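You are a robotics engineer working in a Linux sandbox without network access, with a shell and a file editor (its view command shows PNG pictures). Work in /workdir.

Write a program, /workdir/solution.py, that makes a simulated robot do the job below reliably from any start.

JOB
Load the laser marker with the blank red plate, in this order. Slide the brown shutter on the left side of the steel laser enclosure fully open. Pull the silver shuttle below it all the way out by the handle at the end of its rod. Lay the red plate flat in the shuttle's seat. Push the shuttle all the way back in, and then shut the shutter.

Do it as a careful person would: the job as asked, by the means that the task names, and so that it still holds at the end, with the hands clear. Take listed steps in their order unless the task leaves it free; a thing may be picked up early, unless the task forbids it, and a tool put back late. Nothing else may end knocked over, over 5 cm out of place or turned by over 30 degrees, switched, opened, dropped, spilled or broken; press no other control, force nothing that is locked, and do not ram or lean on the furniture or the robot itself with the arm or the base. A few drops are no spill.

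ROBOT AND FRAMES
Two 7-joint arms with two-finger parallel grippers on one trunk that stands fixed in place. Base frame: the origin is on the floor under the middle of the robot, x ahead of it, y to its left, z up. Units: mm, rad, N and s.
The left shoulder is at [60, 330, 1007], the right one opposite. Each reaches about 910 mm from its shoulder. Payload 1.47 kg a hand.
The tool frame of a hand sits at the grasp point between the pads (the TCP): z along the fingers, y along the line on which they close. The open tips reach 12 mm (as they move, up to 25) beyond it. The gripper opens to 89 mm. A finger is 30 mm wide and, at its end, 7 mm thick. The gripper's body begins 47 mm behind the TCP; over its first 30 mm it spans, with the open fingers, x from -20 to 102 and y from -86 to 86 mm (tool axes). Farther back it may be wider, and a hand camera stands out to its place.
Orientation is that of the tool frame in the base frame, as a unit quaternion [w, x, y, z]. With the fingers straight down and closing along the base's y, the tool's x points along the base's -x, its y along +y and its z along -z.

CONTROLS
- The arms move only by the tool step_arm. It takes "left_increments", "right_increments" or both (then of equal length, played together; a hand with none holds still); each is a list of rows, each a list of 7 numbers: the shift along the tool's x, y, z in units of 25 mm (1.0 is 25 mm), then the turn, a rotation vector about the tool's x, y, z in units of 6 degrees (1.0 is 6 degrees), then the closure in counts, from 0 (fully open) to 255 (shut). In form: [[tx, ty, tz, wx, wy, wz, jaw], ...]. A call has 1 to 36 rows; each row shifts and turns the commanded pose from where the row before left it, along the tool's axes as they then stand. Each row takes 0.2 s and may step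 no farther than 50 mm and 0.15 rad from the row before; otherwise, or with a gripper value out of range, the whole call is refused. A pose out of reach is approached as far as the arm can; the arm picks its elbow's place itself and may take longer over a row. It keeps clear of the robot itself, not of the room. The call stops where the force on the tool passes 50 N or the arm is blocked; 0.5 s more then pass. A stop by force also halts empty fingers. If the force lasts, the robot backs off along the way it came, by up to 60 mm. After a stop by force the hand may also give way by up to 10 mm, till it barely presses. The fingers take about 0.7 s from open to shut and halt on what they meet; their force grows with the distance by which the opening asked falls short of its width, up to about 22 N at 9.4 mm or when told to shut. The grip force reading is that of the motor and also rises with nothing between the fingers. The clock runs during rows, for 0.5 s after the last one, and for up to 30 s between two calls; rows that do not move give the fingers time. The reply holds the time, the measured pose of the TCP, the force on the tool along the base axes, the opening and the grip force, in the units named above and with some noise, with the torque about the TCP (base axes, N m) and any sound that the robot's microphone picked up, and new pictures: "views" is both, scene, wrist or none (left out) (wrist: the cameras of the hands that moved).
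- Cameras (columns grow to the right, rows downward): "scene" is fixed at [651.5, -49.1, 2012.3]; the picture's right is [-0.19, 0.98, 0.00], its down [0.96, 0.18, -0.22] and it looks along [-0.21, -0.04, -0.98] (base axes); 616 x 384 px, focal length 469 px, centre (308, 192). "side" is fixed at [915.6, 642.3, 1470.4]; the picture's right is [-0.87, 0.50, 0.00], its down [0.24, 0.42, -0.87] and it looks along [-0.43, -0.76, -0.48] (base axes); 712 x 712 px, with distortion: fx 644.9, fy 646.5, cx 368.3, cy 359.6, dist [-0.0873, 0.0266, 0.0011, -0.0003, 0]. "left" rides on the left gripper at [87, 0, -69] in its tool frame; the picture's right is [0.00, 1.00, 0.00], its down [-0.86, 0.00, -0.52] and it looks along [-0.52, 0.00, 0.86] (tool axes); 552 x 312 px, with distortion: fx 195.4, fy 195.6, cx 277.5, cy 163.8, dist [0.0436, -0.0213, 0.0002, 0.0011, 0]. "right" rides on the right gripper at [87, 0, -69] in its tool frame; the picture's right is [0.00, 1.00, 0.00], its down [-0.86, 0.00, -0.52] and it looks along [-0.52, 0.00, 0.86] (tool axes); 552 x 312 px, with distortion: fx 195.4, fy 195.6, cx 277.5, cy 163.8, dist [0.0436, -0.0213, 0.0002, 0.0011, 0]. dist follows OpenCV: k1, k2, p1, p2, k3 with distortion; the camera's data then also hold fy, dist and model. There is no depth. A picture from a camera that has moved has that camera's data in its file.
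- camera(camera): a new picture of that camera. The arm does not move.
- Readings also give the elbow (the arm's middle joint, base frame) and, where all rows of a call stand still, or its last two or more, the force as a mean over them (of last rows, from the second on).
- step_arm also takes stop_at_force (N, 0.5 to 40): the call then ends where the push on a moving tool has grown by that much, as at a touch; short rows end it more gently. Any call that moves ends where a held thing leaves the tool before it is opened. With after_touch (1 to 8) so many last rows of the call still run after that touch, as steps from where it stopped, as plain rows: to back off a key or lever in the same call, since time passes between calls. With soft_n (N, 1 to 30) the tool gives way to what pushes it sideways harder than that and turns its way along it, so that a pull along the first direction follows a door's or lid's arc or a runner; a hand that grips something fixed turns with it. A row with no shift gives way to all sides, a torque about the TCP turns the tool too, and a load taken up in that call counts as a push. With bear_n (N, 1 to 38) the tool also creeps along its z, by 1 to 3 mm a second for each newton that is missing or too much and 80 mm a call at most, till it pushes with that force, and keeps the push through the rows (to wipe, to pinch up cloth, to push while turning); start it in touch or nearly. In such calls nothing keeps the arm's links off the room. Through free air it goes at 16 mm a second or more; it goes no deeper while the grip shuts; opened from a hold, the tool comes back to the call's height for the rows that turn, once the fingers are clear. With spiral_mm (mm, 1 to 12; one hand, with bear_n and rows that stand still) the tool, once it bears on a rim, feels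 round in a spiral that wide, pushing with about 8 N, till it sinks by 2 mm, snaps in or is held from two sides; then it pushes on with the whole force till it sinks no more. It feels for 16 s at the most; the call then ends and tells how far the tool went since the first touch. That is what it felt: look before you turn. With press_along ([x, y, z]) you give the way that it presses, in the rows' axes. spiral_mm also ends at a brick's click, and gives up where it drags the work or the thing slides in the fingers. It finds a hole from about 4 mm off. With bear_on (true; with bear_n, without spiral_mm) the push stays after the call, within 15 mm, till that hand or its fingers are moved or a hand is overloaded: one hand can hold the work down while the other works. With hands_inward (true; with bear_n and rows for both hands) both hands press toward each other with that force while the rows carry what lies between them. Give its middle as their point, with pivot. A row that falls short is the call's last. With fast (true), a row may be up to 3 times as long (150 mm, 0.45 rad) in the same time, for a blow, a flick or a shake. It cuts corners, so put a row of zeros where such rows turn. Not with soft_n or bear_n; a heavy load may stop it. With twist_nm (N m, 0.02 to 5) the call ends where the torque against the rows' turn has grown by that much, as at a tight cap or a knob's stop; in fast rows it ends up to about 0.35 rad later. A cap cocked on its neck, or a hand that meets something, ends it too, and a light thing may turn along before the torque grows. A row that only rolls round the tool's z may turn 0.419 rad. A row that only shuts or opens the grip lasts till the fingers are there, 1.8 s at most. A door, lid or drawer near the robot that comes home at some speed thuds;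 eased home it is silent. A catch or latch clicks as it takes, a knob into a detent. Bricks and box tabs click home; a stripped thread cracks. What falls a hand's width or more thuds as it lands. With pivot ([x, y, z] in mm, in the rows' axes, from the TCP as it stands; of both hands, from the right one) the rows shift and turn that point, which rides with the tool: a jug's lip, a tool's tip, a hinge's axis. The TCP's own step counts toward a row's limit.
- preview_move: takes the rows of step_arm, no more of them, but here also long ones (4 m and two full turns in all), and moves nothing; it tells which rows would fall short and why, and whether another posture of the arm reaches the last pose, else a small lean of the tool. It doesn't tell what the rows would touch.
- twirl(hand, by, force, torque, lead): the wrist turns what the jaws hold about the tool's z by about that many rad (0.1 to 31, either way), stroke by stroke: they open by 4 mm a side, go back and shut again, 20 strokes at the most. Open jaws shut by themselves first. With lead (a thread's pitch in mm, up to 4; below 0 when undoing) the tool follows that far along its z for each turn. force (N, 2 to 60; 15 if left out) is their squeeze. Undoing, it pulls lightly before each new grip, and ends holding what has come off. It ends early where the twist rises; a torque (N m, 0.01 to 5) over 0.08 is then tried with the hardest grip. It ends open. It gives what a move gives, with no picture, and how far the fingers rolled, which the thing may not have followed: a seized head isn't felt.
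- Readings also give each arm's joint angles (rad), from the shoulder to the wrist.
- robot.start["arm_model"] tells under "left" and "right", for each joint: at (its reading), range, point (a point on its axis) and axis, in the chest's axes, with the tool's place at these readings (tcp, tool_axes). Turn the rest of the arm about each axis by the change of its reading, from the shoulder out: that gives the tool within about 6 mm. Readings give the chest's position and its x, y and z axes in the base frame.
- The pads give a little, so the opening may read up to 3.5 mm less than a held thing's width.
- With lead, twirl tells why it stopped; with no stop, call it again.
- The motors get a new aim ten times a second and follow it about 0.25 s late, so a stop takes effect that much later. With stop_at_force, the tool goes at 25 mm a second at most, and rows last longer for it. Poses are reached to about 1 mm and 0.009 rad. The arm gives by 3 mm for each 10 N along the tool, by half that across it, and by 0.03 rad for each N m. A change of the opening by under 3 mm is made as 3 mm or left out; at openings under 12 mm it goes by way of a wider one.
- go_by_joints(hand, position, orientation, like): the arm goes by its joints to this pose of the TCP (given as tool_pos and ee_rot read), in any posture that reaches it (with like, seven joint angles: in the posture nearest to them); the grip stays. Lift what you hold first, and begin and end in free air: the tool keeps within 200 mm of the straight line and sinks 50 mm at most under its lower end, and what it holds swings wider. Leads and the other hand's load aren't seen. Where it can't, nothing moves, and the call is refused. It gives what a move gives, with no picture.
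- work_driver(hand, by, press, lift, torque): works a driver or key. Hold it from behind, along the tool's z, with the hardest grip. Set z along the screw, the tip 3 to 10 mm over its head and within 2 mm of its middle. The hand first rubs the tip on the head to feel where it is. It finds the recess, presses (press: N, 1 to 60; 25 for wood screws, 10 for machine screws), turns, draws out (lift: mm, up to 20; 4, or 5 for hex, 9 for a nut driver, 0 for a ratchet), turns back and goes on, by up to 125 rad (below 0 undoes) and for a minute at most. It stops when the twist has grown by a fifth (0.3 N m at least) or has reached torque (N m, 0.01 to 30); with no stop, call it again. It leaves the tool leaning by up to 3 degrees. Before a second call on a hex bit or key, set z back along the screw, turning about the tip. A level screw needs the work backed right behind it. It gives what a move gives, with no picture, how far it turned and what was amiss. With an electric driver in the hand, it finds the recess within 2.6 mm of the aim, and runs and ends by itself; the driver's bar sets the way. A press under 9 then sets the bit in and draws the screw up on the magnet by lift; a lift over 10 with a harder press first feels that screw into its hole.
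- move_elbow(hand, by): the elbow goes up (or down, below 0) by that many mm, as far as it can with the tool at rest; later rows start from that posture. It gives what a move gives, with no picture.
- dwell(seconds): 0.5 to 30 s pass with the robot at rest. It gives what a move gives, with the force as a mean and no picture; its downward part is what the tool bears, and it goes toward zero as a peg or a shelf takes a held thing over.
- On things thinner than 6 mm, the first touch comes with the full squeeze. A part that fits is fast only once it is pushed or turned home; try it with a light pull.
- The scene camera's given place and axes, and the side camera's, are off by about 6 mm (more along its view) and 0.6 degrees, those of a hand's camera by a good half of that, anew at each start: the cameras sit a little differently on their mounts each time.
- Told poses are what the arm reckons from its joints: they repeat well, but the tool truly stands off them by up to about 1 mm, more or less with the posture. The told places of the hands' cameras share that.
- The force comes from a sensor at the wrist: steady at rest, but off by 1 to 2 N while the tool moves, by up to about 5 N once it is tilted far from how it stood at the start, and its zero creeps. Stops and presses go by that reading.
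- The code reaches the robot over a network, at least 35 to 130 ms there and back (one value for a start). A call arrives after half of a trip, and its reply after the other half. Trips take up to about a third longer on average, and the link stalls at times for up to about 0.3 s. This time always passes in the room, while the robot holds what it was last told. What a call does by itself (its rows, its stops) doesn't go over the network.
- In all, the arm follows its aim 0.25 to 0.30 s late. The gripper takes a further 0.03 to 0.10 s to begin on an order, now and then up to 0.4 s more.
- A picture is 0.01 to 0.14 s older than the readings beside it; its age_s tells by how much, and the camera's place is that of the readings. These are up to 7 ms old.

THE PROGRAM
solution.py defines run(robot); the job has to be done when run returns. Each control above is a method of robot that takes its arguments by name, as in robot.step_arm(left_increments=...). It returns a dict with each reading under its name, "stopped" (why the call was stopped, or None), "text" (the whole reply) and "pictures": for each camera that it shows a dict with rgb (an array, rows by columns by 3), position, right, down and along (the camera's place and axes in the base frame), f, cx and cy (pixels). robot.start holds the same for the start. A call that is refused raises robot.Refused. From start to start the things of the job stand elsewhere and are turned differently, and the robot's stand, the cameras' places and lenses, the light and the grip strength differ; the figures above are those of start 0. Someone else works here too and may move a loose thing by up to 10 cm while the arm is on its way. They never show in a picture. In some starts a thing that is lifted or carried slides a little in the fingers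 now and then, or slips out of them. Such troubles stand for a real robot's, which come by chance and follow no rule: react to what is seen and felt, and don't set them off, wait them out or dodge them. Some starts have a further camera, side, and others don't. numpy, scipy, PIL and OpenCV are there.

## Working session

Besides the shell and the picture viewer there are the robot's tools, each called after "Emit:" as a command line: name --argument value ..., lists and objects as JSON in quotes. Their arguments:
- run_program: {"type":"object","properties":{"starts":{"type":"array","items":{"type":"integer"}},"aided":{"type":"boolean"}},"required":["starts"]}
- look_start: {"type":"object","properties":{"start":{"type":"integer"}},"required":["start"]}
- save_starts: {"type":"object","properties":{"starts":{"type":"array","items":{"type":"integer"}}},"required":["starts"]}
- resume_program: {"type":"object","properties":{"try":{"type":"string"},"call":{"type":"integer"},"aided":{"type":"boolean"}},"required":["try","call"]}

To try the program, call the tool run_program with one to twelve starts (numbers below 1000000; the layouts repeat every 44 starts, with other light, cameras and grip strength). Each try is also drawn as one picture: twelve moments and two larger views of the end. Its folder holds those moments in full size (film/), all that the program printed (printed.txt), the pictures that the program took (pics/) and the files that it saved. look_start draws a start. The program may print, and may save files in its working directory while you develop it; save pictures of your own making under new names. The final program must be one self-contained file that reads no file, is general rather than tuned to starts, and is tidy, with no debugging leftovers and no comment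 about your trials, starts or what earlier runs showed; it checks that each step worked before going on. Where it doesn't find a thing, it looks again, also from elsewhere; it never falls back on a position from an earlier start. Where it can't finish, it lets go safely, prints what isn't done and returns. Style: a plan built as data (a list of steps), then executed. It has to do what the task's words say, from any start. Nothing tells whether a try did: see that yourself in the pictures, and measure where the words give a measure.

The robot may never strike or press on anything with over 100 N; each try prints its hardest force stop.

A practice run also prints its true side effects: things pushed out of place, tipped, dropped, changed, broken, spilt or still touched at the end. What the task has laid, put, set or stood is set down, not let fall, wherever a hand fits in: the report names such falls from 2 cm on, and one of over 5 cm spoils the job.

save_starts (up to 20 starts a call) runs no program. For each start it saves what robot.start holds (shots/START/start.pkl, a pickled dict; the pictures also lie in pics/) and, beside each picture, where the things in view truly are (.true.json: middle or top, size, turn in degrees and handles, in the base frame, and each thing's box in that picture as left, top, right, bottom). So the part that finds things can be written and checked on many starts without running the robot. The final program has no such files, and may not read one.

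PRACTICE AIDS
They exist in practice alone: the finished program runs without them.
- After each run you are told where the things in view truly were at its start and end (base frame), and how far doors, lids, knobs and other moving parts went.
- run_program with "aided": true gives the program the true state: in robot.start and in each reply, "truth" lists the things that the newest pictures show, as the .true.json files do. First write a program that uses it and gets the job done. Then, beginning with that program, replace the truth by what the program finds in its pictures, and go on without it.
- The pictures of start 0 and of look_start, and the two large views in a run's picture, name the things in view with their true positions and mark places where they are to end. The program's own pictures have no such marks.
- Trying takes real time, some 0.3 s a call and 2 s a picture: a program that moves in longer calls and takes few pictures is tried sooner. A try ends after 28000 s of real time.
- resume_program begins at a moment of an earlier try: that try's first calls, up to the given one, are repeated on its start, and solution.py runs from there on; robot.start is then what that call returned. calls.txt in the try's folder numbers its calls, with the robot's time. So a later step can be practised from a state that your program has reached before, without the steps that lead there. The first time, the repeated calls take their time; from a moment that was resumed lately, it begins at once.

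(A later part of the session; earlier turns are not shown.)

View /tmp/m13207.png

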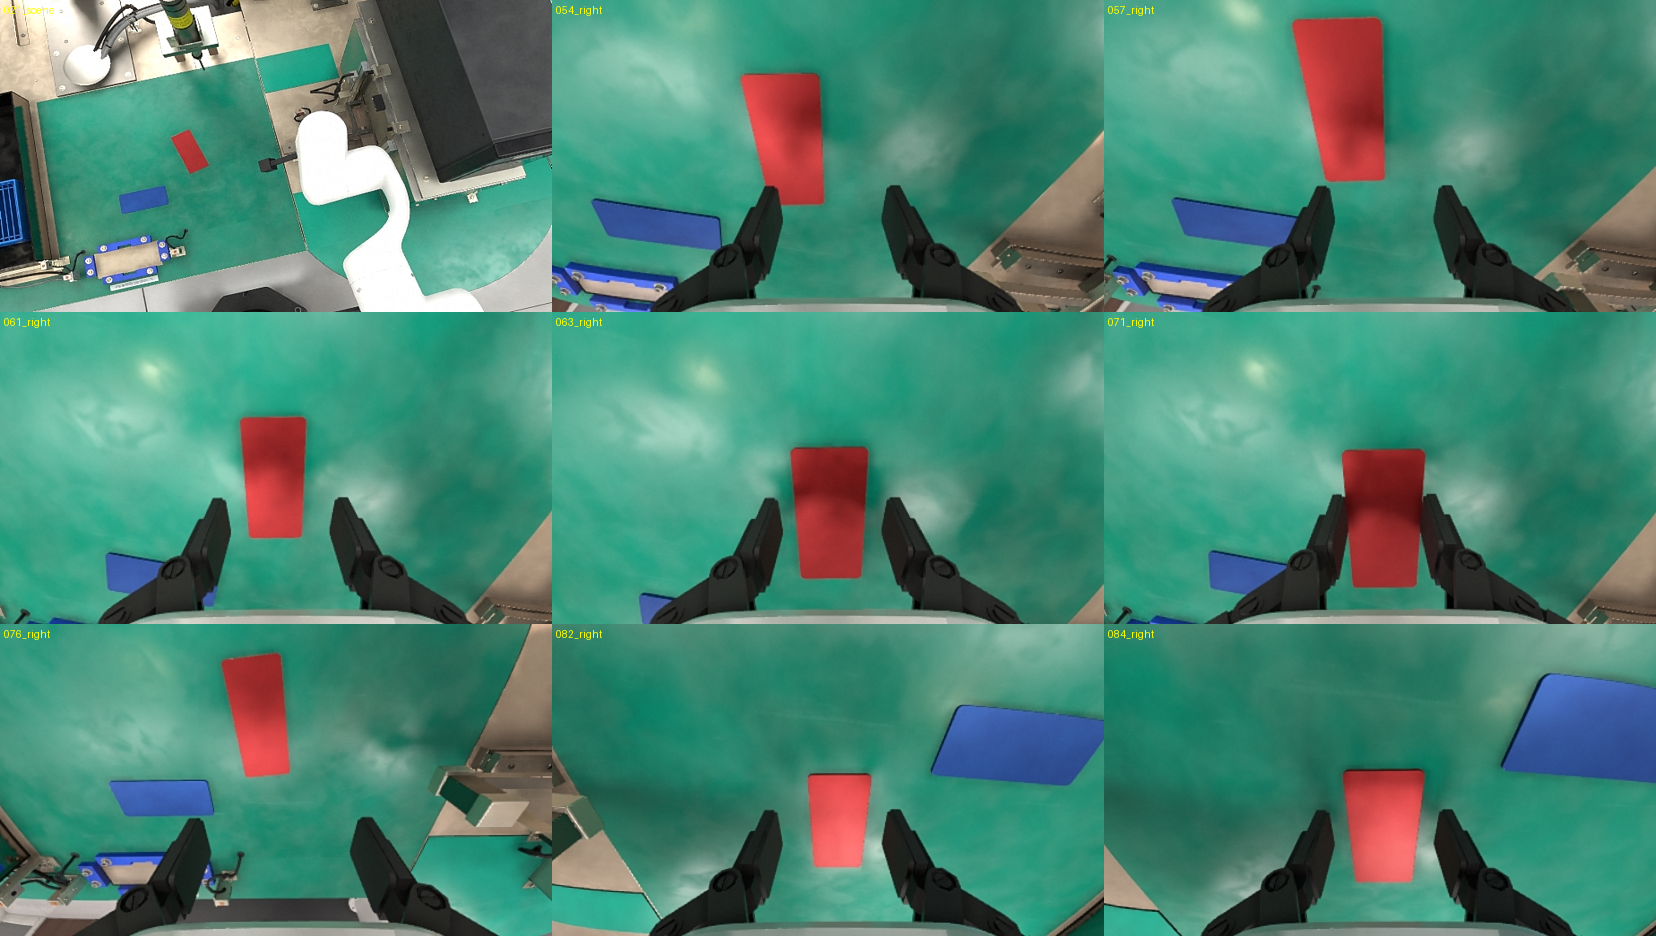

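Emit:
run_program --starts '[13229,13230,13231,13232,13233,13234,13235,13236]'

```text
start 13229: the program ran to its end; ended at 173 s after 85 calls; force stops 0; side effects: none; picture: runs/037_start13229/film.png
truly, at the start (base frame, mm): laser shutter middle [614.0, -331.0, 999.0], slid to -0.0 (shut 0.0, open 100.0); marking shuttle middle [611.0, -384.0, 948.0], slid to 0.0 (shut 0.0, open 150.0); blank plate middle [563.0, -65.0, 901.0], turned 85.0 degrees; electric screwdriver middle [875.0, -19.0, 1102.0], turned -90.0 degrees
truly, at the end (base frame, mm): laser shutter middle [614.0, -331.0, 999.0], slid to -0.0 (shut 0.0, open 100.0); marking shuttle middle [611.0, -384.0, 948.0], slid to -0.0 (shut 0.0, open 150.0); blank plate middle [612.0, -419.0, 955.0], turned 90.0 degrees
truly, parts that move: laser shutter slides from 0 (shut) to 100 (open) mm: -0 at the start, -0 to 100 on the way, -0 at the end; marking shuttle slides from 0 (shut) to 150 (open) mm: 0 at the start, 0 to 150 on the way, -0 at the end
find the laser marker
have the red plate within reach
slide the shutter fully open
pull the shuttle all the way out
lay the red plate flat in the seat
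push the shuttle all the way in
shut the shutter
take the hands clear
The laser marker is loaded.

start 13230: the program ran to its end; ended at 243 s after 128 calls; force stops 0; side effects: none; picture: runs/037_start13230/film.png
truly, at the start (base frame, mm): laser shutter middle [714.0, -331.0, 999.0], slid to -0.0 (shut 0.0, open 100.0); marking shuttle middle [711.0, -384.0, 948.0], slid to 0.0 (shut 0.0, open 150.0); blank plate middle [831.0, -24.0, 901.0], turned -30.0 degrees; blank plate middle [710.0, 78.0, 901.0], turned -90.0 degrees
truly, at the end (base frame, mm): laser shutter middle [714.0, -331.0, 999.0], slid to -0.0 (shut 0.0, open 100.0); marking shuttle middle [711.0, -384.0, 948.0], slid to -0.0 (shut 0.0, open 150.0); blank plate middle [711.0, -419.0, 955.0], turned -90.0 degrees
truly, parts that move: laser shutter slides from 0 (shut) to 100 (open) mm: -0 at the start, -0 to 100 on the way, -0 at the end; marking shuttle slides from 0 (shut) to 150 (open) mm: 0 at the start, 0 to 149.8 on the way, -0 at the end
find the laser marker
have the red plate within reach
slide the shutter fully open
pull the shuttle all the way out
lay the red plate flat in the seat
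push the shuttle all the way in
shut the shutter
take the hands clear
The laser marker is loaded.

start 13231: the program ran to its end; ended at 176 s after 87 calls; force stops 0; side effects: none; picture: runs/037_start13231/film.png
truly, at the start (base frame, mm): laser shutter middle [564.0, -381.0, 999.0], slid to -0.0 (shut 0.0, open 100.0); marking shuttle middle [561.0, -434.0, 948.0], slid to 0.0 (shut 0.0, open 150.0); blank plate middle [483.0, -171.0, 901.0], turned 176.0 degrees; blank plate middle [560.0, 62.0, 901.0], turned -90.0 degrees
truly, at the end (base frame, mm): laser shutter middle [564.0, -381.0, 999.0], slid to -0.0 (shut 0.0, open 100.0); marking shuttle middle [561.0, -434.0, 948.0], slid to -0.0 (shut 0.0, open 150.0); blank plate middle [561.0, -471.0, 955.0], turned 90.0 degrees
truly, parts that move: laser shutter slides from 0 (shut) to 100 (open) mm: -0 at the start, -0 to 100 on the way, -0 at the end; marking shuttle slides from 0 (shut) to 150 (open) mm: 0 at the start, 0 to 150 on the way, -0 at the end
find the laser marker
have the red plate within reach
slide the shutter fully open
pull the shuttle all the way out
lay the red plate flat in the seat
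push the shuttle all the way in
shut the shutter
take the hands clear
The laser marker is loaded.

start 13232: the program ran to its end; ended at 243 s after 122 calls; force stops 0; side effects: none; picture: runs/037_start13232/film.png
truly, at the start (base frame, mm): laser shutter middle [664.0, -281.0, 999.0], slid to -0.0 (shut 0.0, open 100.0); marking shuttle middle [661.0, -334.0, 948.0], slid to 0.0 (shut 0.0, open 150.0); blank plate middle [867.0, 338.0, 901.0], turned -154.0 degrees
truly, at the end (base frame, mm): laser shutter middle [664.0, -281.0, 999.0], slid to -0.0 (shut 0.0, open 100.0); marking shuttle middle [661.0, -334.0, 948.0], slid to -0.0 (shut 0.0, open 150.0); blank plate middle [661.0, -369.0, 955.0], turned 90.0 degrees
truly, parts that move: laser shutter slides from 0 (shut) to 100 (open) mm: -0 at the start, -0 to 100 on the way, -0 at the end; marking shuttle slides from 0 (shut) to 150 (open) mm: 0 at the start, 0 to 150 on the way, -0 at the end
find the laser marker
have the red plate within reach
slide the shutter fully open
pull the shuttle all the way out
lay the red plate flat in the seat
push the shuttle all the way in
shut the shutter
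take the hands clear
The laser marker is loaded.

start 13233: the program ran to its end; ended at 236 s after 118 calls; force stops 0; side effects: none; picture: runs/037_start13233/film.png
truly, at the start (base frame, mm): laser shutter middle [564.0, -381.0, 999.0], slid to -0.0 (shut 0.0, open 100.0); marking shuttle middle [561.0, -434.0, 948.0], slid to 0.0 (shut 0.0, open 150.0); blank plate middle [711.0, -64.0, 901.0], turned 109.0 degrees; blank plate middle [560.0, 14.0, 901.0], turned -90.0 degrees
truly, at the end (base frame, mm): laser shutter middle [564.0, -381.0, 999.0], slid to -0.0 (shut 0.0, open 100.0); marking shuttle middle [561.0, -434.0, 948.0], slid to -0.0 (shut 0.0, open 150.0); blank plate middle [561.0, -471.0, 955.0], turned 90.0 degrees
truly, parts that move: laser shutter slides from 0 (shut) to 100 (open) mm: -0 at the start, -0 to 100 on the way, -0 at the end; marking shuttle slides from 0 (shut) to 150 (open) mm: 0 at the start, 0 to 150 on the way, -0 at the end
find the laser marker
have the red plate within reach
slide the shutter fully open
pull the shuttle all the way out
lay the red plate flat in the seat
push the shuttle all the way in
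shut the shutter
take the hands clear
The laser marker is loaded.

start 13234: the program ran to its end; ended at 212 s after 99 calls; force stops 0; side effects: none; picture: runs/037_start13234/film.png
truly, at the start (base frame, mm): laser shutter middle [714.0, -331.0, 999.0], slid to -0.0 (shut 0.0, open 100.0); marking shuttle middle [711.0, -384.0, 948.0], slid to 0.0 (shut 0.0, open 150.0); blank plate middle [651.0, -29.0, 901.0], turned -140.0 degrees
truly, at the end (base frame, mm): laser shutter middle [714.0, -331.0, 999.0], slid to -0.0 (shut 0.0, open 100.0); marking shuttle middle [711.0, -384.0, 948.0], slid to 0.0 (shut 0.0, open 150.0); blank plate middle [711.0, -420.0, 955.0], turned 90.0 degrees
truly, parts that move: laser shutter slides from 0 (shut) to 100 (open) mm: -0 at the start, -0 to 100 on the way, -0 at the end; marking shuttle slides from 0 (shut) to 150 (open) mm: 0 at the start, 0 to 150 on the way, 0 at the end
find the laser marker
have the red plate within reach
slide the shutter fully open
pull the shuttle all the way out
lay the red plate flat in the seat
push the shuttle all the way in
shut the shutter
take the hands clear
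The laser marker is loaded.

start 13235: the program ran to its end; ended at 190 s after 90 calls; force stops 0; side effects: none; picture: runs/037_start13235/film.png
truly, at the start (base frame, mm): laser shutter middle [614.0, -331.0, 999.0], slid to -0.0 (shut 0.0, open 100.0); marking shuttle middle [611.0, -384.0, 948.0], slid to 0.0 (shut 0.0, open 150.0); blank plate middle [618.0, 133.0, 901.0], turned -116.0 degrees
truly, at the end (base frame, mm): laser shutter middle [614.0, -331.0, 999.0], slid to -0.0 (shut 0.0, open 100.0); marking shuttle middle [611.0, -384.0, 948.0], slid to -0.0 (shut 0.0, open 150.0); blank plate middle [611.0, -420.0, 955.0], turned 90.0 degrees
truly, parts that move: laser shutter slides from 0 (shut) to 100 (open) mm: -0 at the start, -0 to 100 on the way, -0 at the end; marking shuttle slides from 0 (shut) to 150 (open) mm: 0 at the start, 0 to 150 on the way, -0 at the end
find the laser marker
have the red plate within reach
slide the shutter fully open
pull the shuttle all the way out
lay the red plate flat in the seat
push the shuttle all the way in
shut the shutter
take the hands clear
The laser marker is loaded.

start 13236: the program ran to its end; ended at 206 s after 110 calls; force stops 0; side effects: none; picture: runs/037_start13236/film.png
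truly, at the start (base frame, mm): laser shutter middle [664.0, -381.0, 999.0], slid to -0.0 (shut 0.0, open 100.0); marking shuttle middle [661.0, -434.0, 948.0], slid to 0.0 (shut 0.0, open 150.0); blank plate middle [680.0, -61.0, 901.0], turned 5.0 degrees
truly, at the end (base frame, mm): laser shutter middle [664.0, -381.0, 999.0], slid to -0.0 (shut 0.0, open 100.0); marking shuttle middle [661.0, -434.0, 948.0], slid to -0.0 (shut 0.0, open 150.0); blank plate middle [661.0, -469.0, 955.0], turned 90.0 degrees
truly, parts that move: laser shutter slides from 0 (shut) to 100 (open) mm: -0 at the start, -0 to 100 on the way, -0 at the end; marking shuttle slides from 0 (shut) to 150 (open) mm: 0 at the start, 0 to 150 on the way, -0 at the end
find the laser marker
have the red plate within reach
  the plate lies 59 mm from where it was expected
slide the shutter fully open
pull the shuttle all the way out
lay the red plate flat in the seat
  the plate left the fingers
push the shuttle all the way in
shut the shutter
take the hands clear
The laser marker is loaded.
```

```bash
cd /workdir && md5sum solution.py runs/037_start13236/solution.py runs/034_start8837/solution.py; ls -d runs/03[4-7]_* | wc -l; echo slips: $(grep -l "left the fingers" runs/03[4-7]_*/printed.txt | wc -l) total $(cat runs/03[4-7]_*/printed.txt | grep -c "left the fingers"); echo displaced: $(grep -l "from where it was expected" runs/03[4-7]_*/printed.txt | wc -l); cat runs/03[4-7]_*/printed.txt | grep "^  " | sed 's/[0-9]\+/N/' | sort | uniq -c; grep -l "is loaded" runs/03[4-7]_*/printed.txt | wc -l
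```

```text
dc4ade6b9e751edc6fa36c14a9a913f1  solution.py
dc4ade6b9e751edc6fa36c14a9a913f1  runs/037_start13236/solution.py
dc4ade6b9e751edc6fa36c14a9a913f1  runs/034_start8837/solution.py
44
slips: 12 total 21
displaced: 9
     21   the plate left the fingers
     10   the plate lies N mm from where it was expected
44
```

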